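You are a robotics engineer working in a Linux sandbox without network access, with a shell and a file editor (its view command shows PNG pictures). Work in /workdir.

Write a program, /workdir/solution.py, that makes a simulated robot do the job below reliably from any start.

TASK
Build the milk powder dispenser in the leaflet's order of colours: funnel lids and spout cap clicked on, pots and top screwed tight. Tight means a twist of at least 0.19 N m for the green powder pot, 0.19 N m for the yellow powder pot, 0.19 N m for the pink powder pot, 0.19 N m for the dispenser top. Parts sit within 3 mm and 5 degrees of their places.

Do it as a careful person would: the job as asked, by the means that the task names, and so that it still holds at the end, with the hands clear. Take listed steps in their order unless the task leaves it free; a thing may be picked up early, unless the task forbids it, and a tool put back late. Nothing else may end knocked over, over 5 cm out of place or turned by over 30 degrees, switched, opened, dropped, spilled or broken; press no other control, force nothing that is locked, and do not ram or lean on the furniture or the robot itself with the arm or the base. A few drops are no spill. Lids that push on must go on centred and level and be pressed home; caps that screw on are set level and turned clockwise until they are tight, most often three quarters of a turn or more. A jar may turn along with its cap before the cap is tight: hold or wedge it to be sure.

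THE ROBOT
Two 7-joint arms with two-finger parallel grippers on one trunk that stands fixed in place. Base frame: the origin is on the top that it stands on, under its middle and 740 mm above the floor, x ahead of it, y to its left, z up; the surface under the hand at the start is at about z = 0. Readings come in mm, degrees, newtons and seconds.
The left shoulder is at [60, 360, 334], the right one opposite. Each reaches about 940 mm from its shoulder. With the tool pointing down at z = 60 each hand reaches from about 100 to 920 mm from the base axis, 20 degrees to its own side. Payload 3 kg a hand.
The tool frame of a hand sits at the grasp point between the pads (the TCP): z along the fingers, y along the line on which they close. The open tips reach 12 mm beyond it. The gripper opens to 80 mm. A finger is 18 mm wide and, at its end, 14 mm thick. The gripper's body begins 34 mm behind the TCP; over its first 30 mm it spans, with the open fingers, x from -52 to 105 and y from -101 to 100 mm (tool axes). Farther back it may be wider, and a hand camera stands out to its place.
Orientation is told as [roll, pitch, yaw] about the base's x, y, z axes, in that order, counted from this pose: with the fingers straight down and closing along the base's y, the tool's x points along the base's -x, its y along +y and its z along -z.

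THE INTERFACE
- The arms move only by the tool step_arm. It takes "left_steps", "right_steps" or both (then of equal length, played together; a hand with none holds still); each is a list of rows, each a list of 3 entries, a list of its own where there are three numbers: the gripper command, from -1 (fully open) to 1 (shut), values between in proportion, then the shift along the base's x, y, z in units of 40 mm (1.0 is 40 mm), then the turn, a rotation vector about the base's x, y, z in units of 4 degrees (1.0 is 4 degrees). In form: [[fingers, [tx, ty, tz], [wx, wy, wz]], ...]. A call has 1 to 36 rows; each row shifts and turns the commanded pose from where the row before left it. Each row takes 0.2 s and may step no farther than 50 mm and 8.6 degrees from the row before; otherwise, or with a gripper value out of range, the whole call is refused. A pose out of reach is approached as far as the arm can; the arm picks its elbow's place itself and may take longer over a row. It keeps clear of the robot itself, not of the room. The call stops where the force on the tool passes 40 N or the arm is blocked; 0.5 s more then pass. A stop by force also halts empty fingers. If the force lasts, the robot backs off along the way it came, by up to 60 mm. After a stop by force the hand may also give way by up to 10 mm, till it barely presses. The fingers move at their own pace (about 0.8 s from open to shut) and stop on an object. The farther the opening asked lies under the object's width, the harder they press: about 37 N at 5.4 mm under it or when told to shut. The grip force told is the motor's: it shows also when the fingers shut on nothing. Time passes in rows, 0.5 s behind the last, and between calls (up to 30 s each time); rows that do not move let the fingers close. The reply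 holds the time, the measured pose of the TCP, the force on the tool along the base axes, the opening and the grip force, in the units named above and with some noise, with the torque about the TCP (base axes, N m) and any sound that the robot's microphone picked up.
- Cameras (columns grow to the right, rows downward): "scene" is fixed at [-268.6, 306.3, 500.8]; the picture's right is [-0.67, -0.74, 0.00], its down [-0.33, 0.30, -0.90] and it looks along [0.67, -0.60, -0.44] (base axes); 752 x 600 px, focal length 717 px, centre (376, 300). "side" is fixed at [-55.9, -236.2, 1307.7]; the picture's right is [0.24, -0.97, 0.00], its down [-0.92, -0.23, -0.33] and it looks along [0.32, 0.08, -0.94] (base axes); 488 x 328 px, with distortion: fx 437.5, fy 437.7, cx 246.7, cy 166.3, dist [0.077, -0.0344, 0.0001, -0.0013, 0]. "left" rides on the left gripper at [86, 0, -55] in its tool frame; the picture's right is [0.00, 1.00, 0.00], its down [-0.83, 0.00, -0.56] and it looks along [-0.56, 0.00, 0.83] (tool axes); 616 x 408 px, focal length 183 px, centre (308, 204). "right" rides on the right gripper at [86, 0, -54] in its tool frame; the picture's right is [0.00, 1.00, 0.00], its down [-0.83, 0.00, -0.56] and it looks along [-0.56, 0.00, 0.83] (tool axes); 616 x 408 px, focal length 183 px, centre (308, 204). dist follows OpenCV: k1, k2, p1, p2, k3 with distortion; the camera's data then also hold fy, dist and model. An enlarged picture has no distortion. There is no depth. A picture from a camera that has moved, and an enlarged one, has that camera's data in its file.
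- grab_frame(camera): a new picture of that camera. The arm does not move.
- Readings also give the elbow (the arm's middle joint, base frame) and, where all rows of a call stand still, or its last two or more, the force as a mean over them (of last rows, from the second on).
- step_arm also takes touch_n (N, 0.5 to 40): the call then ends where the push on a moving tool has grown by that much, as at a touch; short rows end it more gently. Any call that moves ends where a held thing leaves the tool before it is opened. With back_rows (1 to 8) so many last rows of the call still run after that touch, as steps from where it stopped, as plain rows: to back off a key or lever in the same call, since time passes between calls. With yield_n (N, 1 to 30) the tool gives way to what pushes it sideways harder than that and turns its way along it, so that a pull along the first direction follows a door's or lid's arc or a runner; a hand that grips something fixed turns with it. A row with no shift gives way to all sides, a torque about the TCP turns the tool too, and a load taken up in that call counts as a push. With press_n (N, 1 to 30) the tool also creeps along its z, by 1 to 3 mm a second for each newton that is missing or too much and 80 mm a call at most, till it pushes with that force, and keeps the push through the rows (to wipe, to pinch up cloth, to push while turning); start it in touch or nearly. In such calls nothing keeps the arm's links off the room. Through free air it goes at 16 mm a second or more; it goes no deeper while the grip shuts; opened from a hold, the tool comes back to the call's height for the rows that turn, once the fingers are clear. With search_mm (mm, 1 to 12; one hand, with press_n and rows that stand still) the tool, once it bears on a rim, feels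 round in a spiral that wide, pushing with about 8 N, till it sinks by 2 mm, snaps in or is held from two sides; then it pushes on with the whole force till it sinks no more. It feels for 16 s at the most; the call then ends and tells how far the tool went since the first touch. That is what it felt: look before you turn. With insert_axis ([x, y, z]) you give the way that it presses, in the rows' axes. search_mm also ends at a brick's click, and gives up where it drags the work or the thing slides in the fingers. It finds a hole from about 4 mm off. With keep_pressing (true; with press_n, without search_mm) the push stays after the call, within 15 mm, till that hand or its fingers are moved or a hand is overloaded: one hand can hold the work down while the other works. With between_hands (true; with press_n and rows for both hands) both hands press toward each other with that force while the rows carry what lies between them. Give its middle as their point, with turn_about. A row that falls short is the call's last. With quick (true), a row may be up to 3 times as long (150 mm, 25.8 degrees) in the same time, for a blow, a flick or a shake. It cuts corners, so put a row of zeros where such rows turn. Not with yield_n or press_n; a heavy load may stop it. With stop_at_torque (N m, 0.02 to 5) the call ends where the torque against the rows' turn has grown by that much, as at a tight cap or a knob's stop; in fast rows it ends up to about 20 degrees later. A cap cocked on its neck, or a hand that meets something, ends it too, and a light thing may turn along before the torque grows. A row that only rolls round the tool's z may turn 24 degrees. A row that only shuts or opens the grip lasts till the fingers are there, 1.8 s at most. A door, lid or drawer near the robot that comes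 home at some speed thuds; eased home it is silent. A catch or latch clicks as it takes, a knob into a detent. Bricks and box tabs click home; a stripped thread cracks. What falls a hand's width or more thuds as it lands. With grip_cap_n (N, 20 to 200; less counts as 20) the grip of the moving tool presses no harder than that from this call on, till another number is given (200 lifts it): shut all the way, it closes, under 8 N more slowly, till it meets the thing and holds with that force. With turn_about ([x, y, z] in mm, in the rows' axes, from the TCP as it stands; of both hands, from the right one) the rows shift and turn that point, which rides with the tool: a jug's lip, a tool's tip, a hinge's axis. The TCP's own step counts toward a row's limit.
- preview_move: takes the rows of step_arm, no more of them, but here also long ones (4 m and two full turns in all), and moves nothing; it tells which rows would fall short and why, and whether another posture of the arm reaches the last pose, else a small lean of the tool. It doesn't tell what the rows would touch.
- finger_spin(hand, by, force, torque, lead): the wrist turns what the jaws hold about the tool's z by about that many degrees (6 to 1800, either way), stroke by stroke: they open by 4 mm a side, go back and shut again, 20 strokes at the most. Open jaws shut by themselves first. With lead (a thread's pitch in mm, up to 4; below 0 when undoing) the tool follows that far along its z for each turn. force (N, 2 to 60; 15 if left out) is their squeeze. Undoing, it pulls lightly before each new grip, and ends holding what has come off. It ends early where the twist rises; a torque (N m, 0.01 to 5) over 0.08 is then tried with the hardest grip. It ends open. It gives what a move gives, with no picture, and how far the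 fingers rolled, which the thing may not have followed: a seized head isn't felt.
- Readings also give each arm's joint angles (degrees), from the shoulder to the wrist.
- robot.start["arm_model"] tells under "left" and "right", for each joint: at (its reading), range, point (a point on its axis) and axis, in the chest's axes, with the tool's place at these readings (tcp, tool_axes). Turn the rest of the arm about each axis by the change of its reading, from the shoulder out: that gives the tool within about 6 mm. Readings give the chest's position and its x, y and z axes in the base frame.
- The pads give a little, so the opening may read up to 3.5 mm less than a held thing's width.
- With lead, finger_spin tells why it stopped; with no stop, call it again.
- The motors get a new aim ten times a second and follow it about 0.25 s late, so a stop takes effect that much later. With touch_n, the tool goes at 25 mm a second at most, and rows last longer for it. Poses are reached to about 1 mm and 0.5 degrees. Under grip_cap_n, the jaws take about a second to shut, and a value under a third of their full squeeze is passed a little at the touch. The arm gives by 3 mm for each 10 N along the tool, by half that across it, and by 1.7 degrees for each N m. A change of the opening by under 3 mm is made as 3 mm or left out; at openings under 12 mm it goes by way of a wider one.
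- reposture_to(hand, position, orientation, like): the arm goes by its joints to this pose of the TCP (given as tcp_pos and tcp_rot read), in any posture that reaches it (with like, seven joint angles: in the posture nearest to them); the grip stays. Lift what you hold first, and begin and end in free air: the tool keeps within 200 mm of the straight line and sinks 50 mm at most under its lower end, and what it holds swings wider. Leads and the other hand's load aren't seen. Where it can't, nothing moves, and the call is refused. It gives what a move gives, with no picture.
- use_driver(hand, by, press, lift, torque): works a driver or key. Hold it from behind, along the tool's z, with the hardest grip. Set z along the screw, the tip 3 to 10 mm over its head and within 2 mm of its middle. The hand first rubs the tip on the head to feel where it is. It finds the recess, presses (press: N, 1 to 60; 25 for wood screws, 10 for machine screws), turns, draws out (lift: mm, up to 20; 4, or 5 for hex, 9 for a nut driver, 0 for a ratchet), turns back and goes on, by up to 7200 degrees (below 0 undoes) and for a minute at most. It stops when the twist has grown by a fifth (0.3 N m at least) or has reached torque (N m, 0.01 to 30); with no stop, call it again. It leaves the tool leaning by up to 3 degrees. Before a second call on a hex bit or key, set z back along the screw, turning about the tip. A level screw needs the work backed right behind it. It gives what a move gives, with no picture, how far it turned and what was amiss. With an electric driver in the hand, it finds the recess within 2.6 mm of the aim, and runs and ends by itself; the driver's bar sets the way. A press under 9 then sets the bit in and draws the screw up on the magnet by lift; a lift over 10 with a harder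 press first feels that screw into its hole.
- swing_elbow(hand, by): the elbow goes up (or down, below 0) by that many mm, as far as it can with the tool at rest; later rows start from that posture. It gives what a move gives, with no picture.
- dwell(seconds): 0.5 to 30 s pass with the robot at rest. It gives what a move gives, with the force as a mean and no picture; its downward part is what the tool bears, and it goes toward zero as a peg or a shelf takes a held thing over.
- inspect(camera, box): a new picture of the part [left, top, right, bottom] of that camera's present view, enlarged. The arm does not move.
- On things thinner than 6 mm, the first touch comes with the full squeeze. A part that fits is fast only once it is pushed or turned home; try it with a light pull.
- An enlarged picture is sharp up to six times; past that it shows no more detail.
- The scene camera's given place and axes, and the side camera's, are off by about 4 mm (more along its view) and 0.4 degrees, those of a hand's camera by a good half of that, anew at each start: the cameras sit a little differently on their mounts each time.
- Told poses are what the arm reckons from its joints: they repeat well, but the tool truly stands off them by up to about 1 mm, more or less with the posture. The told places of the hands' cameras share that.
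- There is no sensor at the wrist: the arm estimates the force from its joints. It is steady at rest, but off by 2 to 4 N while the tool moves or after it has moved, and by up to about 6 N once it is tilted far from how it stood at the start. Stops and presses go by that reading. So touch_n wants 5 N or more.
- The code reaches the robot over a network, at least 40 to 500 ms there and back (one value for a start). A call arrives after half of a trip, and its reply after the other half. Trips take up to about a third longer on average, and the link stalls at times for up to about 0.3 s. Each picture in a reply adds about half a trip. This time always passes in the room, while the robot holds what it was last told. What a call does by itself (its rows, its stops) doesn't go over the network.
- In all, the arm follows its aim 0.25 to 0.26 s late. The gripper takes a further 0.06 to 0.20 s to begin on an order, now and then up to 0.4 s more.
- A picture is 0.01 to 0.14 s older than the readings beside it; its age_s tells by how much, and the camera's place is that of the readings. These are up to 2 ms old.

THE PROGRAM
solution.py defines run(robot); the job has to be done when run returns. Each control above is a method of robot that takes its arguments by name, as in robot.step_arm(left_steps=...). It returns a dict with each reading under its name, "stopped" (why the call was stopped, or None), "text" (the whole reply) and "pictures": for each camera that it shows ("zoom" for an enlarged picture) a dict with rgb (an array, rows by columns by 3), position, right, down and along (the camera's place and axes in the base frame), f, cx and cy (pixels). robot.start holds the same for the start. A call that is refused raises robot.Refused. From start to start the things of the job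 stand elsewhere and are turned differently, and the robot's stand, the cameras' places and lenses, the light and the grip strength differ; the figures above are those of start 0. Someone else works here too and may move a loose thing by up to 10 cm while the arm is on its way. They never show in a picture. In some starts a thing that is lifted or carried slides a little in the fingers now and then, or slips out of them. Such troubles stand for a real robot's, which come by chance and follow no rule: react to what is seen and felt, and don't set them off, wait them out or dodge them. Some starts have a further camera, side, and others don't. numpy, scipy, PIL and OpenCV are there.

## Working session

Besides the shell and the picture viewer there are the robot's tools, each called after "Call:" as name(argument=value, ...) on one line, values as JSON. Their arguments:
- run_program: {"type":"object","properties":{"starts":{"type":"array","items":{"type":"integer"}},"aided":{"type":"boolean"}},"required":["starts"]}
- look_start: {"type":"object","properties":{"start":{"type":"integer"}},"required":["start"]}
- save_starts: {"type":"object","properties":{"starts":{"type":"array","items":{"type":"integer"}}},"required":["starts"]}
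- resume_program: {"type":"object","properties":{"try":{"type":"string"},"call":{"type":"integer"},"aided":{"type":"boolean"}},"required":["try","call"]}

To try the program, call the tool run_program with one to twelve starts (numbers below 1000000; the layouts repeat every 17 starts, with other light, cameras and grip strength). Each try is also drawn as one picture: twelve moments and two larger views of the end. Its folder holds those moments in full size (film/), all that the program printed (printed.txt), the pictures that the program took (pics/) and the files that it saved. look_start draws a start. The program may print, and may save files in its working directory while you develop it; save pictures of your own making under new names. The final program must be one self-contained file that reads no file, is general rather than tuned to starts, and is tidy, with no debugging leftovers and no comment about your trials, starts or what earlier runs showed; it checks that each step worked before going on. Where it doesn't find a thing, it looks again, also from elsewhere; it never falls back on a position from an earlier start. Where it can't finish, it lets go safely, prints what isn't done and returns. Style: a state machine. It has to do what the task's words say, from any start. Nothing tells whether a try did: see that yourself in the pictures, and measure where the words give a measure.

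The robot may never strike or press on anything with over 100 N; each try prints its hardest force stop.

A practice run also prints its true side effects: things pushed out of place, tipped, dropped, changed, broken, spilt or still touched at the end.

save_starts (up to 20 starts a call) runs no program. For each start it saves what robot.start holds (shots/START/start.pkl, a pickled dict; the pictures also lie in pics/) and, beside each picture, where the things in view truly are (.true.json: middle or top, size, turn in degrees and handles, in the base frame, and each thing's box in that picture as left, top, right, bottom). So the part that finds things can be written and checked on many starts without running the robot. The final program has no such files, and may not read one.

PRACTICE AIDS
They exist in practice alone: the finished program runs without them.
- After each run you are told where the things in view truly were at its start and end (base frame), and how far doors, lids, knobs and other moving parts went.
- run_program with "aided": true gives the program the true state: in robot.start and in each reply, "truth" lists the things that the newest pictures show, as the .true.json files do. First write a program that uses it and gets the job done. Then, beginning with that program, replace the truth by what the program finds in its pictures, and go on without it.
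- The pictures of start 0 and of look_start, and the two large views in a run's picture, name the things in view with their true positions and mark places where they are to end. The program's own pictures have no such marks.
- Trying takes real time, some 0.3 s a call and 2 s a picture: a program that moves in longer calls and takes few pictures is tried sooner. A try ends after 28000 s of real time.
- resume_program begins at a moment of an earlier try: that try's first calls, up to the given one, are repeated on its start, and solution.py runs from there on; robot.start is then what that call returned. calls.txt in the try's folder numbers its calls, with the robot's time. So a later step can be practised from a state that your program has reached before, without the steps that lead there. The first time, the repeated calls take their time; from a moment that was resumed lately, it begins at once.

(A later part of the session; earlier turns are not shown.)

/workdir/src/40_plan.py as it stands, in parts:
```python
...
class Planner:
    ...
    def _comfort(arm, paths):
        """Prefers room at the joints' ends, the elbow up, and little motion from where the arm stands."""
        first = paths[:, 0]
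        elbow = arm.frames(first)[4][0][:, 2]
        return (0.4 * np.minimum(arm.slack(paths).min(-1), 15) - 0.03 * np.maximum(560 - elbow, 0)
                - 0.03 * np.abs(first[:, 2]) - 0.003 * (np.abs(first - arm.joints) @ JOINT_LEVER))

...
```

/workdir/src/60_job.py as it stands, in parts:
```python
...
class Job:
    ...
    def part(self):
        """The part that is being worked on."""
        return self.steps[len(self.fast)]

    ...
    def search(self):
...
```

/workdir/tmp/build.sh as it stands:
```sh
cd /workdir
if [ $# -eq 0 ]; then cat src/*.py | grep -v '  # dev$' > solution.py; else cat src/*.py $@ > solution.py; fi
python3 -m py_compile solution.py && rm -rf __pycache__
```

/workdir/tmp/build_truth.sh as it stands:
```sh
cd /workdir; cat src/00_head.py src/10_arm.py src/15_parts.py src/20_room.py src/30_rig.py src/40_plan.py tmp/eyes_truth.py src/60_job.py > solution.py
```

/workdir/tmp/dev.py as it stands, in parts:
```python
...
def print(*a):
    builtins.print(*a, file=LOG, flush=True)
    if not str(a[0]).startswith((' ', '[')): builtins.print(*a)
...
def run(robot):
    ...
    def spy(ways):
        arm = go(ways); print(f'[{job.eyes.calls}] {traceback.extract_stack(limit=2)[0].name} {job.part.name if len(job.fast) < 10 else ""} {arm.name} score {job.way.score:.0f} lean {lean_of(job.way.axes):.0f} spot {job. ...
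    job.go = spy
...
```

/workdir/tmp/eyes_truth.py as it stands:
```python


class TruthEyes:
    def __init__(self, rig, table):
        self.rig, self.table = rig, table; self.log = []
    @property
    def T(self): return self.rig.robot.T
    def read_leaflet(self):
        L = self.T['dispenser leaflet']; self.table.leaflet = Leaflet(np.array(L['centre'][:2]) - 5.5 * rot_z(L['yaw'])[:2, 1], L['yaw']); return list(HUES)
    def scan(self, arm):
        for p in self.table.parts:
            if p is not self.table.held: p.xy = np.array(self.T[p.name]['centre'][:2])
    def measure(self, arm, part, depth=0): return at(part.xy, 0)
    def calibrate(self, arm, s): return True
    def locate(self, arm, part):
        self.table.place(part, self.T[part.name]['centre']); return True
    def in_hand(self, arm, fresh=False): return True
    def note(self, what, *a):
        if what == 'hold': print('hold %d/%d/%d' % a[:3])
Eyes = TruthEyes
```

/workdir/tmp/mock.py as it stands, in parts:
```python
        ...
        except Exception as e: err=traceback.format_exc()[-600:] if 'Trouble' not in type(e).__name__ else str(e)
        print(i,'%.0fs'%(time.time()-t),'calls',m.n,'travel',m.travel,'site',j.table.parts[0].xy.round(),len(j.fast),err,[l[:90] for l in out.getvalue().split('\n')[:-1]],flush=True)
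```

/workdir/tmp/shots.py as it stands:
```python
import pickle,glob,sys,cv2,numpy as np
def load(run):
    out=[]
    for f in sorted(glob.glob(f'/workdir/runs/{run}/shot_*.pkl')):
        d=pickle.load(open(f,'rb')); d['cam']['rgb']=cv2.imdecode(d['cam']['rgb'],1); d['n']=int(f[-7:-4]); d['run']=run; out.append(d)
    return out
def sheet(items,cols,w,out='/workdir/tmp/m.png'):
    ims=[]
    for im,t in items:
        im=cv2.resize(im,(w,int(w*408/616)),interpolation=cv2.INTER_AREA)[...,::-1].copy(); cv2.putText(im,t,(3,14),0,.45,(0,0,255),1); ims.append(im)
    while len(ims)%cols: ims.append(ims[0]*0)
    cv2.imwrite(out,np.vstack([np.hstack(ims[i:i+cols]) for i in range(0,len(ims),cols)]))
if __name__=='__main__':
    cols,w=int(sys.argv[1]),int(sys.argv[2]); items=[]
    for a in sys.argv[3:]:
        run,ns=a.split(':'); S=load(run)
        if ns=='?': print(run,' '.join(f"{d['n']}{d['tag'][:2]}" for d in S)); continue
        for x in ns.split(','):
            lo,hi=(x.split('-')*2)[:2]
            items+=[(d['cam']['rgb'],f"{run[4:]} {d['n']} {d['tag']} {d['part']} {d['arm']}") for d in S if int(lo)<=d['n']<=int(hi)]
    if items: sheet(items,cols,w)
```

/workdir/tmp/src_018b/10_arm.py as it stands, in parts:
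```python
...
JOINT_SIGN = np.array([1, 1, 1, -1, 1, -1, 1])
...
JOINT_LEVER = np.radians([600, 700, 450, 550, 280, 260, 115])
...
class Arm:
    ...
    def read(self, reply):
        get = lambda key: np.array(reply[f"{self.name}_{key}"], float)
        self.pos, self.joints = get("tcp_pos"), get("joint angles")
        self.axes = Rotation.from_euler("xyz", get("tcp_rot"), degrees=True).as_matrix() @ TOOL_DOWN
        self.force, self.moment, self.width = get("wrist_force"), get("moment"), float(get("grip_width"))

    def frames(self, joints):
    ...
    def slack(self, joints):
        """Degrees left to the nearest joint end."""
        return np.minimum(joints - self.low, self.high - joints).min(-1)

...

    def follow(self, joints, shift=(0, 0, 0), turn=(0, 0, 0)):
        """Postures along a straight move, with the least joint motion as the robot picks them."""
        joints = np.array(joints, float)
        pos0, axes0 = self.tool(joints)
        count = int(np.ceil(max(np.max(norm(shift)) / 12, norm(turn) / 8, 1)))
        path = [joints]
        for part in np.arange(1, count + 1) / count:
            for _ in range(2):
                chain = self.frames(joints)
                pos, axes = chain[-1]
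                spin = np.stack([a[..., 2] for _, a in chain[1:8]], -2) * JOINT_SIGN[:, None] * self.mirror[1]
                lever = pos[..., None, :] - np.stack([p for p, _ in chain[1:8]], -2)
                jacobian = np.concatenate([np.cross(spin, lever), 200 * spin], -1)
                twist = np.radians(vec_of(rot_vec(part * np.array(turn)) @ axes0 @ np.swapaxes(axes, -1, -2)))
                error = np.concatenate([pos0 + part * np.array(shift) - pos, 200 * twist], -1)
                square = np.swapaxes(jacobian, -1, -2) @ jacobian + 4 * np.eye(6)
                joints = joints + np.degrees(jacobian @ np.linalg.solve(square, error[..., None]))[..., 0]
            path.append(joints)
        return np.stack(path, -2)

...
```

```bash
cd /workdir && python3 - <<'EOF'
def sub(f,a,b,n=1):
    s=open(f).read(); assert s.count(a)>=1,(f,a); assert n!=1 or s.count(a)==1,(f,a,s.count(a)); open(f,'w').write(s.replace(a,b))
f='src/10_arm.py'
sub(f,'''    def follow(self, joints,''','''    def jacobian(self, joints):
        """The tool's pose, and how each joint shifts it and turns it (a radian counts as 200 mm)."""
        chain = self.frames(joints)
        pos, axes = chain[-1]
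        spin = np.stack([a[..., 2] for _, a in chain[1:8]], -2) * JOINT_SIGN[:, None] * self.mirror[1]
        lever = pos[..., None, :] - np.stack([p for p, _ in chain[1:8]], -2)
        return pos, axes, np.concatenate([np.cross(spin, lever), 200 * spin], -1)

    def agility(self, joints):
        """The tool's motion to a radian of the joints, in the direction where it is least."""
        return np.linalg.svd(self.jacobian(joints)[2], compute_uv=False)[..., -1]

    def follow(self, joints,''')
sub(f,'''                chain = self.frames(joints)
                pos, axes = chain[-1]
                spin = np.stack([a[..., 2] for _, a in chain[1:8]], -2) * JOINT_SIGN[:, None] * self.mirror[1]
                lever = pos[..., None, :] - np.stack([p for p, _ in chain[1:8]], -2)
                jacobian = np.concatenate([np.cross(spin, lever), 200 * spin], -1)
''','''                pos, axes, jacobian = self.jacobian(joints)
''')
EOF
cat > tmp/d2.py <<'EOF'
from vis import *
import re,glob
A=ARMS['left']
print(A.agility(np.array([[55,13,9,166,122,-2,47],[48.6,13.7,13.2,163.9,131.5,-4.1,35],[0,10.8,58,163,139,-14,22],[-22.3,8,75.6,161.3,154.6,-18.3,2.5],[92,12,6,167,127,-2,77],[16,12,-8,167,-123,-2,-79]])))
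H=[list(map(float,re.search(r'\[(.*)\]',l).group(1).split())) for f in glob.glob('/workdir/runs/018_*/log.txt') for l in open(f) if l.startswith('  hold')]
print(np.sort(A.agility(np.array(H))))
J=[]
for f in glob.glob('/workdir/runs/018_*/shot_*.pkl'):
    d=pickle.load(open(f,'rb')); J.append(d['joints'][d['arm']])
g=A.agility(np.array(J)); print(np.percentile(g,[0,1,5,25,50,75,100])); print(np.array(J)[np.argsort(g)[:12:2]])
EOF
cd tmp; python3 d2.py
```

```text
[13.9 15.3 24.8 22.2 14.1 13.3]
[ 52.9  83.9  87.3  88.   88.1  88.4  88.5  88.5  88.7  90.1  91.7  92.9  94.3 100.4 103.7 103.7 105.1 105.2 111.5 112.  114.6 116.2 116.9 117.2 118.  119.5 119.5 120.9 121.4 121.8 122.4 123.2 123.3
 124.6 125.4 125.6 125.6 125.8 128.2]
[ 13.2  27.4  41.8  62.5  81.  101.3 126.5]
[[  78.3   14.4   -0.2  154.1   56.7   -5.3  -39.3]
 [   1.2   16.8  -16.   160.1 -126.6   -6.1 -172.4]
 [ 153.4    7.4  -67.8  160.2 -157.5  -18.3    4.3]
 [  14.1   19.4    2.5  159.9  134.    -1.1 -162.5]
 [  35.1    2.5   13.6  167.9   -4.     9.6   -7.3]
 [ -39.6   11.1   51.2  160.2  144.7  -15.4 -179.6]]
```

```bash
cd /workdir && python3 - <<'EOF'
def sub(f,a,b,n=1):
    s=open(f).read(); assert s.count(a)>=1,(f,a); assert n!=1 or s.count(a)==1,(f,a,s.count(a)); open(f,'w').write(s.replace(a,b))
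f='src/40_plan.py'
sub(f,'''"""Prefers room at the joints' ends, the elbow up, and little motion from where the arm stands."""''','''"""Prefers room at the joints' ends, no singular posture, the elbow up, and little motion."""''')
sub(f,'''        return (0.4 * np.minimum(arm.slack(paths).min(-1), 15) - 0.03 * np.maximum(560 - elbow, 0)
                - 0.03 * np.abs(first[:, 2]) - 0.003 * (np.abs(first - arm.joints) @ JOINT_LEVER))''',
'''        return (0.4 * np.minimum(arm.slack(paths).min(-1), 15) - 0.8 * np.maximum(40 - arm.agility(paths).min(-1), 0)
                - 0.03 * np.maximum(560 - elbow, 0) - 0.03 * np.abs(first[:, 2])
                - 0.003 * (np.abs(first - arm.joints) @ JOINT_LEVER))''')
sub('tmp/mock.py',"[l[:90] for l in out.getvalue().split('\\n')[:-1]]","[l[:70] for l in out.getvalue().split('\\n')[:-1] if not l.startswith('The')][:12]")
sub('tmp/dev.py',"job.part.name if len(job.fast) < 10 else \"\"","job.part.name if len(job.fast) < 10 else \"-\"")
EOF
export OPENBLAS_NUM_THREADS=1; (timeout 400 python3 tmp/mock.py 4 11 5 > tmp/mockA.txt 2>&1 &) ; timeout 400 python3 tmp/mock.py 12 9 6 | cut -c1-400; sleep 5; cut -c1-400 tmp/mockA.txt; sh tmp/build.sh tmp/dev.py
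```

```text
12 82s calls 305 travel 94 site [380. -40.] 10  ['hold 45/101/8', 'hold 180/25/0', 'hold 45/0/12', 'hold 45/0/2']
9 87s calls 305 travel 99 site [ 426. -110.] 10  ['hold 45/101/11', 'hold 45/47/11', 'hold 45/0/11', 'hold 45/0/2']
6 130s calls 304 travel 98 site [300. -60.] 10  ['hold 180/101/-1', 'hold 180/25/-3', 'hold 45/0/6', 'hold 45/0/0']
4 56s calls 286 travel 78 site [380.   0.] 10  ['hold 180/79/0', 'hold 135/25/2', 'hold 135/0/13', 'hold 135/0/5']
11 67s calls 322 travel 107 site [ 480. -220.] 10  ['hold 90/101/11', 'hold 90/25/2', 'hold 45/0/10', 'hold 45/0/4']
5 67s calls 321 travel 108 site [ 360. -320.] 10  ['hold 90/101/1', 'hold 45/47/2', 'hold 45/0/9', 'hold 45/0/5']
```

Call:
run_program(starts=[44,45,46,47,48,49,50,51,54,56,57,60], aided=true)

```text
start 44: the program ran to its end; ended at 979 s after 539 calls; force stops 0; side effects: none; picture: runs/021_start44/film.png
truly, at the start (base frame, mm): blue powder pot middle [288.0, 90.0, 26.0], turned 97.0 degrees; blue funnel lid middle [295.0, -195.0, 12.0], turned 71.0 degrees; green powder pot middle [488.0, -228.0, 26.0], turned 88.0 degrees; green funnel lid middle [408.0, -77.0, 12.0], turned -48.0 degrees; yellow powder pot middle [162.0, 151.0, 26.0], turned -85.0 degrees; yellow funnel lid middle [134.0, -63.0, 12.0], turned -148.0 degrees; pink powder pot middle [528.0, -473.0, 26.0], turned -22.0 degrees; pink funnel lid middle [380.0, -252.0, 12.0], turned -45.0 degrees; spout cap middle [227.0, -134.0, 6.0], turned -24.0 degrees; dispenser top middle [189.0, -247.0, 14.0], turned 33.0 degrees; dispenser leaflet middle [565.0, 49.0, 133.0], turned -47.0 degrees
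truly, at the end (base frame, mm): blue powder pot middle [340.0, 1.0, 26.0], turned -113.0 degrees; blue funnel lid middle [340.0, 1.0, 58.0], turned -178.0 degrees; green powder pot middle [340.0, 1.0, 80.0], turned 96.0 degrees; green funnel lid middle [340.0, 1.0, 112.0], turned 91.0 degrees; yellow powder pot middle [340.0, 1.0, 134.0], turned -87.0 degrees; yellow funnel lid middle [340.0, 1.0, 166.0], turned 142.0 degrees; pink powder pot middle [340.0, 1.0, 188.0], turned -92.0 degrees; pink funnel lid middle [340.0, 1.0, 220.0], turned -107.0 degrees; spout cap middle [340.0, 1.0, 232.0], turned -118.0 degrees; dispenser top middle [340.0, 1.0, 231.0], turned -120.0 degrees
grasp: the right hand was stopped: stopped in row 5 (right hand): the held thing left the tool; the commanded pose is now the measured one
carry: the left arm did not arrive: stopped (left hand): the held thing left the tool; the commanded pose is now the measured one
tighten: the other hand cannot reach the lid
The dispenser is built.

start 45: the program ran to its end; ended at 926 s after 541 calls; force stops 0; side effects: none; picture: runs/021_start45/film.png
truly, at the start (base frame, mm): blue powder pot middle [259.0, -236.0, 26.0], turned 164.0 degrees; blue funnel lid middle [114.0, 204.0, 12.0], turned -163.0 degrees; green powder pot middle [672.0, -314.0, 26.0], turned 67.0 degrees; green funnel lid middle [228.0, -407.0, 12.0], turned 107.0 degrees; yellow powder pot middle [100.0, -168.0, 26.0], turned -159.0 degrees; yellow funnel lid middle [419.0, -87.0, 12.0], turned 38.0 degrees; pink powder pot middle [224.0, -92.0, 26.0], turned -68.0 degrees; pink funnel lid middle [438.0, -463.0, 12.0], turned 52.0 degrees; spout cap middle [364.0, -197.0, 6.0], turned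 -55.0 degrees; dispenser top middle [288.0, 6.0, 14.0], turned -103.0 degrees; dispenser leaflet middle [557.0, -11.0, 133.0], turned -45.0 degrees
truly, at the end (base frame, mm): blue powder pot middle [492.0, -218.0, 26.0], turned 149.0 degrees; blue funnel lid middle [492.0, -218.0, 58.0], turned -171.0 degrees; green powder pot middle [492.0, -218.0, 80.0], turned -156.0 degrees; green funnel lid middle [492.0, -218.0, 112.0], turned -104.0 degrees; yellow powder pot middle [492.0, -218.0, 134.0], turned 145.0 degrees; yellow funnel lid middle [492.0, -218.0, 166.0], turned -108.0 degrees; pink powder pot middle [492.0, -218.0, 188.0], turned -138.0 degrees; pink funnel lid middle [492.0, -218.0, 220.0], turned -45.0 degrees; spout cap middle [492.0, -218.0, 232.0], turned 73.0 degrees; dispenser top middle [492.0, -218.0, 231.0], turned 73.0 degrees
tighten: the other hand cannot reach the lid
The dispenser is built.

start 46: the program ran to its end; ended at 682 s after 428 calls; force stops 0; side effects: pd stopper is still touched; picture: runs/021_start46/film.png
truly, at the start (base frame, mm): blue powder pot middle [379.0, -277.0, 26.0], turned 164.0 degrees; blue funnel lid middle [104.0, 182.0, 12.0], turned 131.0 degrees; green powder pot middle [644.0, -265.0, 26.0], turned -38.0 degrees; green funnel lid middle [567.0, -384.0, 12.0], turned -62.0 degrees; yellow powder pot middle [207.0, 149.0, 26.0], turned 132.0 degrees; yellow funnel lid middle [229.0, -29.0, 12.0], turned -79.0 degrees; pink powder pot middle [237.0, -263.0, 26.0], turned -174.0 degrees; pink funnel lid middle [482.0, -213.0, 12.0], turned 122.0 degrees; spout cap middle [72.0, -227.0, 6.0], turned -153.0 degrees; dispenser top middle [392.0, -156.0, 14.0], turned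 103.0 degrees; dispenser leaflet middle [516.0, 114.0, 133.0], turned -47.0 degrees
truly, at the end (base frame, mm): blue powder pot middle [377.0, -41.0, 26.0], turned -89.0 degrees; blue funnel lid middle [377.0, -41.0, 58.0], turned 137.0 degrees; green powder pot middle [377.0, -41.0, 80.0], turned 29.0 degrees; green funnel lid middle [377.0, -41.0, 112.0], turned 178.0 degrees; yellow powder pot middle [377.0, -41.0, 134.0], turned -36.0 degrees; yellow funnel lid middle [377.0, -41.0, 166.0], turned 165.0 degrees; pink powder pot middle [377.0, -41.0, 189.0], turned 116.0 degrees; pink funnel lid middle [377.0, -41.0, 221.0], turned 152.0 degrees; spout cap middle [90.0, -197.0, 67.0], turned -153.0 degrees; dispenser top middle [392.0, -156.0, 14.0], turned 103.0 degrees
put_down: there is no free way for the arm
put_down: there is no free way for the arm
put_down: there is no free way for the arm
put_down: there is no free way for the arm
put_down: there is no free way for the arm
put_down: there is no free way for the arm
put_down: there is no free way for the arm
put_down: there is no free way for the arm
put_down: there is no free way for the arm
put_down: there is no free way for the arm
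put_down: there is no free way for the arm
put_down: there is no free way for the arm
give_up: there is no place to set the spout cap down
Not done: spout cap, dispenser top

start 47: the program ran to its end; ended at 873 s after 513 calls; force stops 0; side effects: none; picture: runs/021_start47/film.png
truly, at the start (base frame, mm): blue powder pot middle [261.0, -145.0, 26.0], turned 72.0 degrees; blue funnel lid middle [144.0, -191.0, 12.0], turned 83.0 degrees; green powder pot middle [381.0, -297.0, 26.0], turned 51.0 degrees; green funnel lid middle [305.0, -6.0, 12.0], turned -179.0 degrees; yellow powder pot middle [100.0, 83.0, 26.0], turned -154.0 degrees; yellow funnel lid middle [217.0, 70.0, 12.0], turned -60.0 degrees; pink powder pot middle [594.0, -471.0, 26.0], turned -54.0 degrees; pink funnel lid middle [496.0, -367.0, 12.0], turned -33.0 degrees; spout cap middle [232.0, -251.0, 6.0], turned -48.0 degrees; dispenser top middle [37.0, 158.0, 14.0], turned -15.0 degrees; dispenser leaflet middle [496.0, 60.0, 133.0], turned -48.0 degrees
truly, at the end (base frame, mm): blue powder pot middle [450.0, -186.0, 26.0], turned 34.0 degrees; blue funnel lid middle [450.0, -186.0, 58.0], turned 180.0 degrees; green powder pot middle [450.0, -186.0, 80.0], turned 26.0 degrees; green funnel lid middle [450.0, -186.0, 112.0], turned 39.0 degrees; yellow powder pot middle [450.0, -186.0, 134.0], turned -80.0 degrees; yellow funnel lid middle [450.0, -186.0, 166.0], turned 43.0 degrees; pink powder pot middle [450.0, -186.0, 189.0], turned -164.0 degrees; pink funnel lid middle [450.0, -186.0, 221.0], turned -119.0 degrees; spout cap middle [450.0, -186.0, 233.0], turned -164.0 degrees; dispenser top middle [450.0, -186.0, 231.0], turned 2.0 degrees
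put_down: the left arm did not arrive: stopped (left hand): the held thing left the tool; the commanded pose is now the measured one
The dispenser is built.

start 48: the program ran to its end; ended at 726 s after 562 calls; force stops 0; side effects: none; picture: runs/021_start48/film.png
truly, at the start (base frame, mm): blue powder pot middle [220.0, -203.0, 26.0], turned 117.0 degrees; blue funnel lid middle [-109.0, 191.0, 12.0], turned -141.0 degrees; green powder pot middle [489.0, -274.0, 26.0], turned -114.0 degrees; green funnel lid middle [479.0, -105.0, 12.0], turned -28.0 degrees; yellow powder pot middle [117.0, 78.0, 26.0], turned -51.0 degrees; yellow funnel lid middle [273.0, 113.0, 12.0], turned 10.0 degrees; pink powder pot middle [586.0, -365.0, 26.0], turned 30.0 degrees; pink funnel lid middle [271.0, -342.0, 12.0], turned -140.0 degrees; spout cap middle [388.0, -245.0, 6.0], turned 75.0 degrees; dispenser top middle [190.0, -4.0, 14.0], turned -83.0 degrees; dispenser leaflet middle [515.0, 116.0, 133.0], turned -43.0 degrees
truly, at the end (base frame, mm): blue powder pot middle [359.0, -120.0, 26.0], turned -35.0 degrees; blue funnel lid middle [359.0, -120.0, 58.0], turned -162.0 degrees; green powder pot middle [359.0, -120.0, 80.0], turned -59.0 degrees; green funnel lid middle [359.0, -120.0, 112.0], turned -72.0 degrees; yellow powder pot middle [359.0, -120.0, 134.0], turned 114.0 degrees; yellow funnel lid middle [359.0, -120.0, 166.0], turned -122.0 degrees; pink powder pot middle [359.0, -120.0, 189.0], turned -54.0 degrees; pink funnel lid middle [359.0, -120.0, 221.0], turned -64.0 degrees; spout cap middle [540.0, -181.0, 6.0], turned -30.0 degrees; dispenser top middle [190.0, -4.0, 14.0], turned -83.0 degrees
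carry: there is no free way for the arm
carry: there is no free way for the arm
carry: there is no free way for the arm
carry: there is no free way for the arm
carry: there is no free way for the arm
carry: there is no free way for the arm
carry: there is no free way for the arm
carry: there is no free way for the arm
carry: there is no free way for the arm
carry: there is no free way for the arm
carry: there is no free way for the arm
Not done: spout cap, dispenser top

start 49: the program ran to its end; ended at 906 s after 467 calls; force stops 0; side effects: none; picture: runs/021_start49/film.png
truly, at the start (base frame, mm): blue powder pot middle [217.0, -60.0, 26.0], turned -115.0 degrees; blue funnel lid middle [510.0, 345.0, 12.0], turned -80.0 degrees; green powder pot middle [257.0, -317.0, 26.0], turned -165.0 degrees; green funnel lid middle [350.0, -178.0, 12.0], turned -73.0 degrees; yellow powder pot middle [295.0, 339.0, 26.0], turned 45.0 degrees; yellow funnel lid middle [405.0, -87.0, 12.0], turned 120.0 degrees; pink powder pot middle [382.0, -330.0, 26.0], turned 97.0 degrees; pink funnel lid middle [144.0, -178.0, 12.0], turned 45.0 degrees; spout cap middle [346.0, 99.0, 6.0], turned -85.0 degrees; dispenser top middle [184.0, 83.0, 14.0], turned 5.0 degrees; dispenser leaflet middle [601.0, -105.0, 133.0], turned -96.0 degrees
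truly, at the end (base frame, mm): blue powder pot middle [440.0, 177.0, 26.0], turned -7.0 degrees; blue funnel lid middle [440.0, 177.0, 58.0], turned -114.0 degrees; green powder pot middle [440.0, 177.0, 80.0], turned -81.0 degrees; green funnel lid middle [440.0, 177.0, 112.0], turned 51.0 degrees; yellow powder pot middle [440.0, 177.0, 134.0], turned 0.0 degrees; yellow funnel lid middle [440.0, 176.0, 166.0], turned -106.0 degrees; pink powder pot middle [440.0, 176.0, 189.0], turned -77.0 degrees; pink funnel lid middle [440.0, 176.0, 221.0], turned 4.0 degrees; spout cap middle [440.0, 176.0, 233.0], turned 174.0 degrees; dispenser top middle [440.0, 176.0, 231.0], turned 47.0 degrees; dispenser leaflet middle [601.0, -105.0, 133.0], turned -96.0 degrees
set_on: the pink funnel lid sits 3.8 mm too high
The dispenser is built.

start 50: the program ran to its end; ended at 562 s after 381 calls; force stops 0; side effects: none; picture: runs/021_start50/film.png
truly, at the start (base frame, mm): blue powder pot middle [202.0, -259.0, 26.0], turned -75.0 degrees; blue funnel lid middle [120.0, 160.0, 12.0], turned 118.0 degrees; green powder pot middle [584.0, -469.0, 26.0], turned 105.0 degrees; green funnel lid middle [400.0, -243.0, 12.0], turned -154.0 degrees; yellow powder pot middle [240.0, 71.0, 26.0], turned -14.0 degrees; yellow funnel lid middle [489.0, -159.0, 12.0], turned -139.0 degrees; pink powder pot middle [343.0, -54.0, 26.0], turned -110.0 degrees; pink funnel lid middle [496.0, -291.0, 12.0], turned 121.0 degrees; spout cap middle [298.0, -250.0, 6.0], turned 84.0 degrees; dispenser top middle [137.0, -50.0, 14.0], turned 81.0 degrees; dispenser leaflet middle [477.0, 122.0, 133.0], turned -35.0 degrees
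truly, at the end (base frame, mm): blue powder pot middle [581.0, -179.0, 26.0], turned -45.0 degrees; blue funnel lid middle [581.0, -91.0, 13.0], turned -85.0 degrees; green powder pot middle [584.0, -469.0, 26.0], turned 105.0 degrees; green funnel lid middle [400.0, -243.0, 12.0], turned -154.0 degrees; yellow powder pot middle [240.0, 71.0, 26.0], turned -14.0 degrees; yellow funnel lid middle [489.0, -159.0, 12.0], turned -139.0 degrees; pink powder pot middle [343.0, -54.0, 26.0], turned -110.0 degrees; pink funnel lid middle [496.0, -291.0, 12.0], turned 121.0 degrees; spout cap middle [298.0, -250.0, 6.0], turned 84.0 degrees; dispenser top middle [137.0, -50.0, 14.0], turned 81.0 degrees
carry: the right arm did not arrive: stopped (right hand): the held thing left the tool; the commanded pose is now the measured one
search: not found: blue funnel lid
search: not found: blue funnel lid
search: not found: blue funnel lid
search: not found: blue funnel lid
search: not found: blue funnel lid
search: not found: blue funnel lid
search: not found: blue funnel lid
search: not found: blue funnel lid
search: not found: blue funnel lid
search: not found: blue funnel lid
Not done: blue funnel lid, green powder pot, green funnel lid, yellow powder pot, yellow funnel lid, pink powder pot, pink funnel lid, spout cap, dispenser top

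start 51: the program ran to its end; ended at 756 s after 529 calls; force stops 0; side effects: none; picture: runs/021_start51/film.png
truly, at the start (base frame, mm): blue powder pot middle [484.0, -239.0, 26.0], turned 4.0 degrees; blue funnel lid middle [213.0, 66.0, 12.0], turned -110.0 degrees; green powder pot middle [513.0, -356.0, 26.0], turned 35.0 degrees; green funnel lid middle [256.0, -172.0, 12.0], turned 108.0 degrees; yellow powder pot middle [170.0, -89.0, 26.0], turned -77.0 degrees; yellow funnel lid middle [423.0, -136.0, 12.0], turned 23.0 degrees; pink powder pot middle [336.0, -23.0, 26.0], turned -119.0 degrees; pink funnel lid middle [370.0, -408.0, 12.0], turned -148.0 degrees; spout cap middle [278.0, -360.0, 6.0], turned 124.0 degrees; dispenser top middle [312.0, -276.0, 14.0], turned 163.0 degrees; dispenser leaflet middle [505.0, 90.0, 133.0], turned -49.0 degrees
truly, at the end (base frame, mm): blue powder pot middle [484.0, -235.0, 26.0], turned -82.0 degrees; blue funnel lid middle [484.0, -235.0, 58.0], turned 69.0 degrees; green powder pot middle [484.0, -235.0, 80.0], turned 166.0 degrees; green funnel lid middle [484.0, -235.0, 112.0], turned -40.0 degrees; yellow powder pot middle [484.0, -235.0, 134.0], turned -134.0 degrees; yellow funnel lid middle [484.0, -235.0, 166.0], turned 100.0 degrees; pink powder pot middle [484.0, -235.0, 188.0], turned 11.0 degrees; pink funnel lid middle [484.0, -235.0, 220.0], turned -166.0 degrees; spout cap middle [484.0, -235.0, 232.0], turned 0.0 degrees; dispenser top middle [484.0, -235.0, 231.0], turned 144.0 degrees; dispenser leaflet middle [505.0, 90.0, 133.0], turned -49.0 degrees
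grasp: the right fingers shut to 0.0 mm, not 18.5
carry: there is no free way for the arm
carry: the right arm did not arrive: stopped (right hand): the held thing left the tool; the commanded pose is now the measured one
tighten: the other hand cannot reach the lid
The dispenser is built.

start 54: the program ran to its end; ended at 1070 s after 566 calls; force stops 0; side effects: none; picture: runs/021_start54/film.png
truly, at the start (base frame, mm): blue powder pot middle [489.0, -266.0, 26.0], turned 75.0 degrees; blue funnel lid middle [229.0, 159.0, 12.0], turned 69.0 degrees; green powder pot middle [620.0, -551.0, 26.0], turned -151.0 degrees; green funnel lid middle [327.0, -251.0, 12.0], turned -62.0 degrees; yellow powder pot middle [127.0, -212.0, 26.0], turned 155.0 degrees; yellow funnel lid middle [201.0, -96.0, 12.0], turned -152.0 degrees; pink powder pot middle [424.0, -356.0, 26.0], turned 19.0 degrees; pink funnel lid middle [490.0, -472.0, 12.0], turned 84.0 degrees; spout cap middle [418.0, -178.0, 6.0], turned -39.0 degrees; dispenser top middle [142.0, 5.0, 14.0], turned -92.0 degrees; dispenser leaflet middle [536.0, -5.0, 133.0], turned -43.0 degrees
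truly, at the end (base frame, mm): blue powder pot middle [403.0, -240.0, 26.0], turned -84.0 degrees; blue funnel lid middle [403.0, -240.0, 58.0], turned 37.0 degrees; green powder pot middle [403.0, -240.0, 80.0], turned -92.0 degrees; green funnel lid middle [403.0, -240.0, 112.0], turned -163.0 degrees; yellow powder pot middle [403.0, -240.0, 134.0], turned 116.0 degrees; yellow funnel lid middle [403.0, -240.0, 166.0], turned -13.0 degrees; pink powder pot middle [403.0, -240.0, 188.0], turned -129.0 degrees; pink funnel lid middle [403.0, -240.0, 220.0], turned -29.0 degrees; spout cap middle [403.0, -240.0, 232.0], turned 151.0 degrees; dispenser top middle [403.0, -240.0, 231.0], turned -71.0 degrees
tighten: the other hand cannot reach the lid
tighten: the other hand cannot reach the lid
tighten: the other hand cannot reach the lid
regrip: both hands cannot work on the stack where it stands
The dispenser is built.

start 56: the program ran to its end; ended at 676 s after 540 calls; force stops 0; side effects: pd stopper is still touched; picture: runs/021_start56/film.png
truly, at the start (base frame, mm): blue powder pot middle [283.0, -322.0, 26.0], turned 49.0 degrees; blue funnel lid middle [167.0, -243.0, 12.0], turned 141.0 degrees; green powder pot middle [627.0, -363.0, 26.0], turned -107.0 degrees; green funnel lid middle [419.0, -248.0, 12.0], turned 138.0 degrees; yellow powder pot middle [142.0, 113.0, 26.0], turned -106.0 degrees; yellow funnel lid middle [169.0, -23.0, 12.0], turned 89.0 degrees; pink powder pot middle [401.0, -87.0, 26.0], turned -154.0 degrees; pink funnel lid middle [580.0, -263.0, 12.0], turned -61.0 degrees; spout cap middle [273.0, -108.0, 6.0], turned -106.0 degrees; dispenser top middle [321.0, -209.0, 14.0], turned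 -58.0 degrees; dispenser leaflet middle [493.0, 57.0, 133.0], turned -42.0 degrees
truly, at the end (base frame, mm): blue powder pot middle [259.0, 3.0, 26.0], turned -174.0 degrees; blue funnel lid middle [259.0, 3.0, 58.0], turned -34.0 degrees; green powder pot middle [259.0, 3.0, 80.0], turned -27.0 degrees; green funnel lid middle [259.0, 3.0, 112.0], turned 47.0 degrees; yellow powder pot middle [259.0, 3.0, 134.0], turned -131.0 degrees; yellow funnel lid middle [259.0, 3.0, 166.0], turned 6.0 degrees; pink powder pot middle [259.0, 3.0, 188.0], turned 31.0 degrees; pink funnel lid middle [259.0, 3.0, 220.0], turned -165.0 degrees; spout cap middle [493.0, -154.0, 108.0], turned -157.0 degrees; dispenser top middle [321.0, -209.0, 14.0], turned -58.0 degrees; dispenser leaflet middle [493.0, 57.0, 133.0], turned -42.0 degrees
carry: there is no free way for the arm
carry: there is no free way for the arm
carry: there is no free way for the arm
carry: there is no free way for the arm
carry: there is no free way for the arm
carry: there is no free way for the arm
carry: there is no free way for the arm
carry: there is no free way for the arm
carry: there is no free way for the arm
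carry: there is no free way for the arm
carry: there is no free way for the arm
give_up: there is no free way for the arm
Not done: spout cap, dispenser top

start 57: the program ran to its end; ended at 982 s after 511 calls; force stops 0; side effects: none; picture: runs/021_start57/film.png
truly, at the start (base frame, mm): blue powder pot middle [346.0, -264.0, 26.0], turned 62.0 degrees; blue funnel lid middle [188.0, -156.0, 12.0], turned 41.0 degrees; green powder pot middle [437.0, -442.0, 26.0], turned -85.0 degrees; green funnel lid middle [292.0, -352.0, 12.0], turned -123.0 degrees; yellow powder pot middle [192.0, 84.0, 26.0], turned -165.0 degrees; yellow funnel lid middle [62.0, 180.0, 12.0], turned 125.0 degrees; pink powder pot middle [519.0, -294.0, 26.0], turned -1.0 degrees; pink funnel lid middle [645.0, -478.0, 12.0], turned -131.0 degrees; spout cap middle [264.0, -170.0, 6.0], turned 132.0 degrees; dispenser top middle [407.0, -172.0, 14.0], turned 86.0 degrees; dispenser leaflet middle [527.0, 7.0, 133.0], turned -44.0 degrees
truly, at the end (base frame, mm): blue powder pot middle [300.0, -60.0, 26.0], turned 74.0 degrees; blue funnel lid middle [300.0, -60.0, 58.0], turned 71.0 degrees; green powder pot middle [469.0, -403.0, 29.0], turned 29.0 degrees; green funnel lid middle [292.0, -352.0, 12.0], turned -123.0 degrees; yellow powder pot middle [192.0, 84.0, 26.0], turned -165.0 degrees; yellow funnel lid middle [62.0, 180.0, 12.0], turned 125.0 degrees; pink powder pot middle [519.0, -294.0, 26.0], turned -1.0 degrees; pink funnel lid middle [645.0, -478.0, 12.0], turned -131.0 degrees; spout cap middle [264.0, -170.0, 6.0], turned 132.0 degrees; dispenser top middle [407.0, -172.0, 14.0], turned 86.0 degrees
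put_down: the left arm did not arrive: stopped (left hand): the held thing left the tool; the commanded pose is now the measured one
carry: the right arm did not arrive: stopped (right hand): the held thing left the tool; the commanded pose is now the measured one
search: not found: green powder pot
search: not found: green powder pot
search: not found: green powder pot
search: not found: green powder pot
search: not found: green powder pot
search: not found: green powder pot
search: not found: green powder pot
search: not found: green powder pot
search: not found: green powder pot
search: not found: green powder pot
Not done: green powder pot, green funnel lid, yellow powder pot, yellow funnel lid, pink powder pot, pink funnel lid, spout cap, dispenser top

start 60: the program ran to its end; ended at 799 s after 494 calls; force stops 0; side effects: none; picture: runs/021_start60/film.png
truly, at the start (base frame, mm): blue powder pot middle [426.0, -110.0, 26.0], turned 44.0 degrees; blue funnel lid middle [317.0, -129.0, 12.0], turned 158.0 degrees; green powder pot middle [591.0, -356.0, 26.0], turned 73.0 degrees; green funnel lid middle [311.0, -287.0, 12.0], turned 21.0 degrees; yellow powder pot middle [154.0, 135.0, 26.0], turned 165.0 degrees; yellow funnel lid middle [163.0, -12.0, 12.0], turned 88.0 degrees; pink powder pot middle [438.0, -487.0, 26.0], turned -62.0 degrees; pink funnel lid middle [488.0, -193.0, 12.0], turned 165.0 degrees; spout cap middle [101.0, -87.0, 6.0], turned 130.0 degrees; dispenser top middle [167.0, -282.0, 14.0], turned -134.0 degrees; dispenser leaflet middle [521.0, 71.0, 133.0], turned -40.0 degrees
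truly, at the end (base frame, mm): blue powder pot middle [428.0, -111.0, 26.0], turned -100.0 degrees; blue funnel lid middle [428.0, -111.0, 58.0], turned -12.0 degrees; green powder pot middle [428.0, -111.0, 80.0], turned -141.0 degrees; green funnel lid middle [428.0, -111.0, 112.0], turned -18.0 degrees; yellow powder pot middle [428.0, -111.0, 134.0], turned -144.0 degrees; yellow funnel lid middle [428.0, -111.0, 166.0], turned -93.0 degrees; pink powder pot middle [428.0, -111.0, 188.0], turned 133.0 degrees; pink funnel lid middle [428.0, -111.0, 220.0], turned 153.0 degrees; spout cap middle [428.0, -111.0, 232.0], turned -104.0 degrees; dispenser top middle [428.0, -111.0, 231.0], turned 19.0 degrees
The dispenser is built.
```

```bash
cd /workdir; for s in 46 48 56; do echo == $s; grep -n -m1 -B7 "no free way" runs/021_start$s/log.txt | cut -c1-200; n=$(grep "^\[" runs/021_start$s/log.txt | tail -1 | grep -o "[0-9]*" | head -1); tail -n +$n runs/021_start$s/calls.txt | awk '{print $4}' | uniq -c | head -8 | tr '\n' ' '; done; for s in 44 45 51 54; do echo == $s; grep -B2 -A6 -m1 "cannot reach the lid" runs/021_start$s/log.txt | cut -c1-170; done; head -5 runs/021_start44/calls.txt
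```

```text
== 46
39-  measure #25 yellow funnel lid left err [ 2.77 -0.31] z -1.7 q 0.72 tilt 0
40-  measure #26 yellow funnel lid left err [-0.58 -2.56] z -1.3 q 0.70 tilt 0
41-  calibrate left [228.8  -28.84  -2.62   1.12  -1.57] [ 0.12  0.02  0.15 -0.14  0.1   0.12  0.02 -0.12 -0.27]
42-[46] go_empty blue funnel lid right score 15 lean -0 spot [380. -40.]
43-  scan #27 right blupot [-0. -1.] grelid [-1. -1.] pinpot [-1.  0.] pinlid [-1. -0.] distop [-1. -1.]
44-  measure #28 blue powder pot right err [-0.85 -0.64] z -0.6 q 0.68 tilt 0
45-  in_hand #29 blue powder pot [ 0.42 -0.17  0.26 -0.18] q 0.66 fresh true [ 1.18 -0.42 -0.  ] 0 w 56.9
46:put_down: there is no free way for the arm
== 48
167-   call 397 step_arm ['heard: snap']
168-  pressed pink funnel lid 46.400000000000006 ['heard: snap'] true z 46.0 rel 350.0 base [359.0, -120.0, 26.0] 0
169-  measure #87 pink funnel lid left err [0.12 0.95] z 0.8 q 0.61 tilt 0
170-[410] go_empty spout cap right score 11 lean -0 spot None
171-  scan #88 right spocap [-1. -1.]
172-  measure #89 spout cap right err [-0.79 -1.03] z -0.2 q 0.74 tilt 0
173-  in_hand #90 spout cap [-0.76 -0.05  0.93  0.23] q 0.67 fresh true [-1.22  0.18  0.  ] 0 w 25.5
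174:carry: there is no free way for the arm
== 56
169-   call 377 step_arm ['heard: snap']
170-  pressed pink funnel lid 46.09891654346774 ['heard: snap'] true z 47.0 rel 164.0 base [259.0, 3.0, 26.0] 0
171-  measure #91 pink funnel lid right err [ 0.53 -0.53] z 0.3 q 0.66 tilt 0
172-[388] go_empty spout cap right score 12 lean -0 spot None
173-  scan #92 right spocap [-1.  1.]
174-  measure #93 spout cap right err [-0.54  1.14] z -0.5 q 0.76 tilt 0
175-  in_hand #94 spout cap [-0.54 -0.16  0.4   0.31] q 0.61 fresh true [-1.09  0.09 -0.  ] 0 w 25.7
176:carry: there is no free way for the arm
      1 reposture_to       1 grab_frame       1 inspect       3 step_arm       1 inspect       1 step_arm       1 reposture_to == 44
  stroke dispenser top 4.1 []
  stroke dispenser top 0.3 []
tighten: the other hand cannot reach the lid
[505] go_empty dispenser top left score 20 lean -0 spot None
  measure #109 dispenser top left err [-0.3  -0.78] z -0.6 q 0.64 tilt 0
  stroke dispenser top 2.5 []
  stroke dispenser top 0.5 []
  hold 45.0 0.0 -1.94 [   2.28   35.24   20.45  112.92   49.71  103.54 -147.07]
      twist 0.42
== 45
  stroke dispenser top 1.8 []
  stroke dispenser top 0.5 []
tighten: the other hand cannot reach the lid
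[505] go_empty dispenser top right score 21 lean -0 spot None
  measure #105 dispenser top right err [1.24 0.27] z -0.3 q 0.75 tilt 0
  stroke dispenser top 0.2 []
  hold 45.0 0.0 3.99 [  67.19   25.24   -3.55  125.66 -142.08   65.37 -196.16]
      twist 0.38
      twist 0.37
== 51
  stroke dispenser top 1.5 []
  stroke dispenser top 0.9 []
tighten: the other hand cannot reach the lid
[489] go_empty dispenser top right score 20 lean -0 spot None
  measure #97 dispenser top right err [-0.75  0.52] z -1.0 q 0.79 tilt 0
  stroke dispenser top 0.1 []
  hold 0.0 0.0 4.27 [  41.05   25.88    4.65  124.44  146.33   63.51 -165.78]
      twist 0.32
      twist 0.34
== 54
  stroke dispenser top 5.5 []
  stroke dispenser top 1.0 []
tighten: the other hand cannot reach the lid
[467] go_empty dispenser top right score 22 lean -0 spot None
  measure #99 dispenser top right err [-0.81  0.4 ] z -1.1 q 0.75 tilt 0
  stroke dispenser top 3.5 []
  stroke dispenser top 3.0 []
  stroke dispenser top 0.9 []
tighten: the other hand cannot reach the lid
1 1.5 s step_arm
2 3.3 s step_arm
3 4.7 s step_arm
4 6.6 s step_arm
5 6.9 s grab_frame
```

```bash
cd /workdir && for s in 44 47 50 51 57; do echo == $s; grep -B3 -A4 "^[a-z_]*: .*left the tool\|shut to" runs/021_start$s/log.txt | grep -v "   call\|cand" | cut -c1-170; done; grep -B5 -A6 "too high" runs/021_start49/log.txt | cut -c1-170
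```

```text
== 44
  measure #59 yellow powder pot right err [-0.28 -0.49] z 0.1 q 0.67 tilt 0
  in_hand #60 yellow powder pot [-0.24  0.06  0.19  0.32] q 0.66 fresh true [ 0.82  0.16 -0.  ] 0 w 57.4
grasp: the right hand was stopped: stopped in row 5 (right hand): the held thing left the tool; the commanded pose is now the measured one
[213] search yellow powder pot right score 18 lean -0 spot None
  scan #61 right
[216] search yellow powder pot left score 15 lean -0 spot None
--
  measure #86 pink funnel lid left err [-0.69 -0.35] z 0.5 q 0.62 tilt 0
  in_hand #87 pink funnel lid [-0.25 -0.52  0.07  0.26] q 0.57 fresh true [-0.01 -0.76  0.  ] 0 w 18.2
carry: the left arm did not arrive: stopped (left hand): the held thing left the tool; the commanded pose is now the measured one
[394] search pink funnel lid right score 21 lean -0 spot None
  scan #88 right
[400] search pink funnel lid left score 13 lean -0 spot None
== 47
  measure #27 blue powder pot left err [-0.25 -0.21] z -0.2 q 0.62 tilt 0
  in_hand #28 blue powder pot [ 0.93 -0.15  0.51  0.15] q 0.64 fresh true [ 1.27 -0.25  0.  ] 0 w 57.4
put_down: the left arm did not arrive: stopped (left hand): the held thing left the tool; the commanded pose is now the measured one
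[63] search blue funnel lid right score 20 lean -0 spot [ 460. -200.]
  scan #29 right
[68] search blue funnel lid left score 13 lean -0 spot [ 460. -200.]
== 50
  measure #32 blue funnel lid right err [-0.57 -0.82] z 0.4 q 0.68 tilt 0
  in_hand #33 blue funnel lid [-0.34 -0.27  0.13 -0.24] q 0.61 fresh true [-0.7  -0.12  0.  ] 0 w 18.5
carry: the right arm did not arrive: stopped (right hand): the held thing left the tool; the commanded pose is now the measured one
[88] search blue funnel lid right score 20 lean -0 spot None
  scan #34 right
[92] search blue funnel lid left score 5 lean -0 spot None
== 51
  scan #26 right blulid [-1. -0.]
  measure #27 blue funnel lid right err [-0.85  0.16] z 0.3 q 0.66 tilt 0
   TRUTH MOVED blue funnel lid [213.0, 66.0, 12.0] [264.0, 19.0, 12.0] 0
grasp: the right fingers shut to 0.0 mm, not 18.5
[63] go_empty blue funnel lid right score 24 lean -0 spot None
  scan #28 right blulid [-1.  0.]
--
  measure #62 yellow funnel lid right err [-0.52  0.72] z 0.1 q 0.73 tilt 0
  in_hand #63 yellow funnel lid [-0.03 -0.37  0.08 -0.09] q 0.65 fresh true [-0.45 -0.41  0.  ] 0 w 18.0
carry: the right arm did not arrive: stopped (right hand): the held thing left the tool; the commanded pose is now the measured one
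[280] search yellow funnel lid right score 17 lean -0 spot None
  scan #64 right yellid [-0.  4.]
[285] go_empty yellow funnel lid left score 21 lean -0 spot None
== 57
  measure #31 blue powder pot left err [0.27 0.65] z -0.7 q 0.63 tilt 0
  in_hand #32 blue powder pot [-0.08 -0.15 -0.35 -0.  ] q 0.62 fresh true [-0.42 -0.73 -0.  ] 0 w 57.1
put_down: the left arm did not arrive: stopped (left hand): the held thing left the tool; the commanded pose is now the measured one
[61] search blue funnel lid right score 20 lean -0 spot [300. -60.]
  scan #33 right
[65] search blue funnel lid left score 14 lean -0 spot [300. -60.]
--
  measure #58 green powder pot right err [0.53 0.56] z -0.9 q 0.63 tilt 0
  in_hand #59 green powder pot [ 0.11 -0.49 -0.28  0.83] q 0.59 fresh true [-0.04 -0.69  0.  ] 0 w 57.4
carry: the right arm did not arrive: stopped (right hand): the held thing left the tool; the commanded pose is now the measured one
[132] search green powder pot right score 20 lean -0 spot None
  scan #60 right
[137] search green powder pot left score 15 lean -0 spot None
  in_hand #87 pink funnel lid [ 2.56 -0.3  -2.76 -0.42] q 0.51 fresh true [-0.27  0.29 -0.  ] 0 w 16.9
[351] carry pink funnel lid left score 20 lean -0 spot None
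  in_hand #88 pink funnel lid [ 0.82 -0.45 -0.01 -0.35] q 0.51  true [-1.    0.09  1.16] 1 w 16.9
  measure #89 pink powder pot left err [-0.39  0.11] z 0.1 q 0.62 tilt 0
  landed pink funnel lid 50.84
set_on: the pink funnel lid sits 3.8 mm too high
[360] carry pink funnel lid left score 23 lean -0 spot None
  in_hand #90 pink funnel lid [-3.15 -0.47  2.34  0.07] q 0.62  true [-2.36 -0.1   1.57] 1 w 18.1
  measure #91 pink powder pot left err [-0.28  0.  ] z -0.1 q 0.62 tilt 0
  landed pink funnel lid 49.17
   call 369 step_arm ['heard: snap']
  pressed pink funnel lid 47.46412439766834 ['heard: snap'] true z 46.0 rel 100.0 base [437.0, 178.0, 26.0] 0
```

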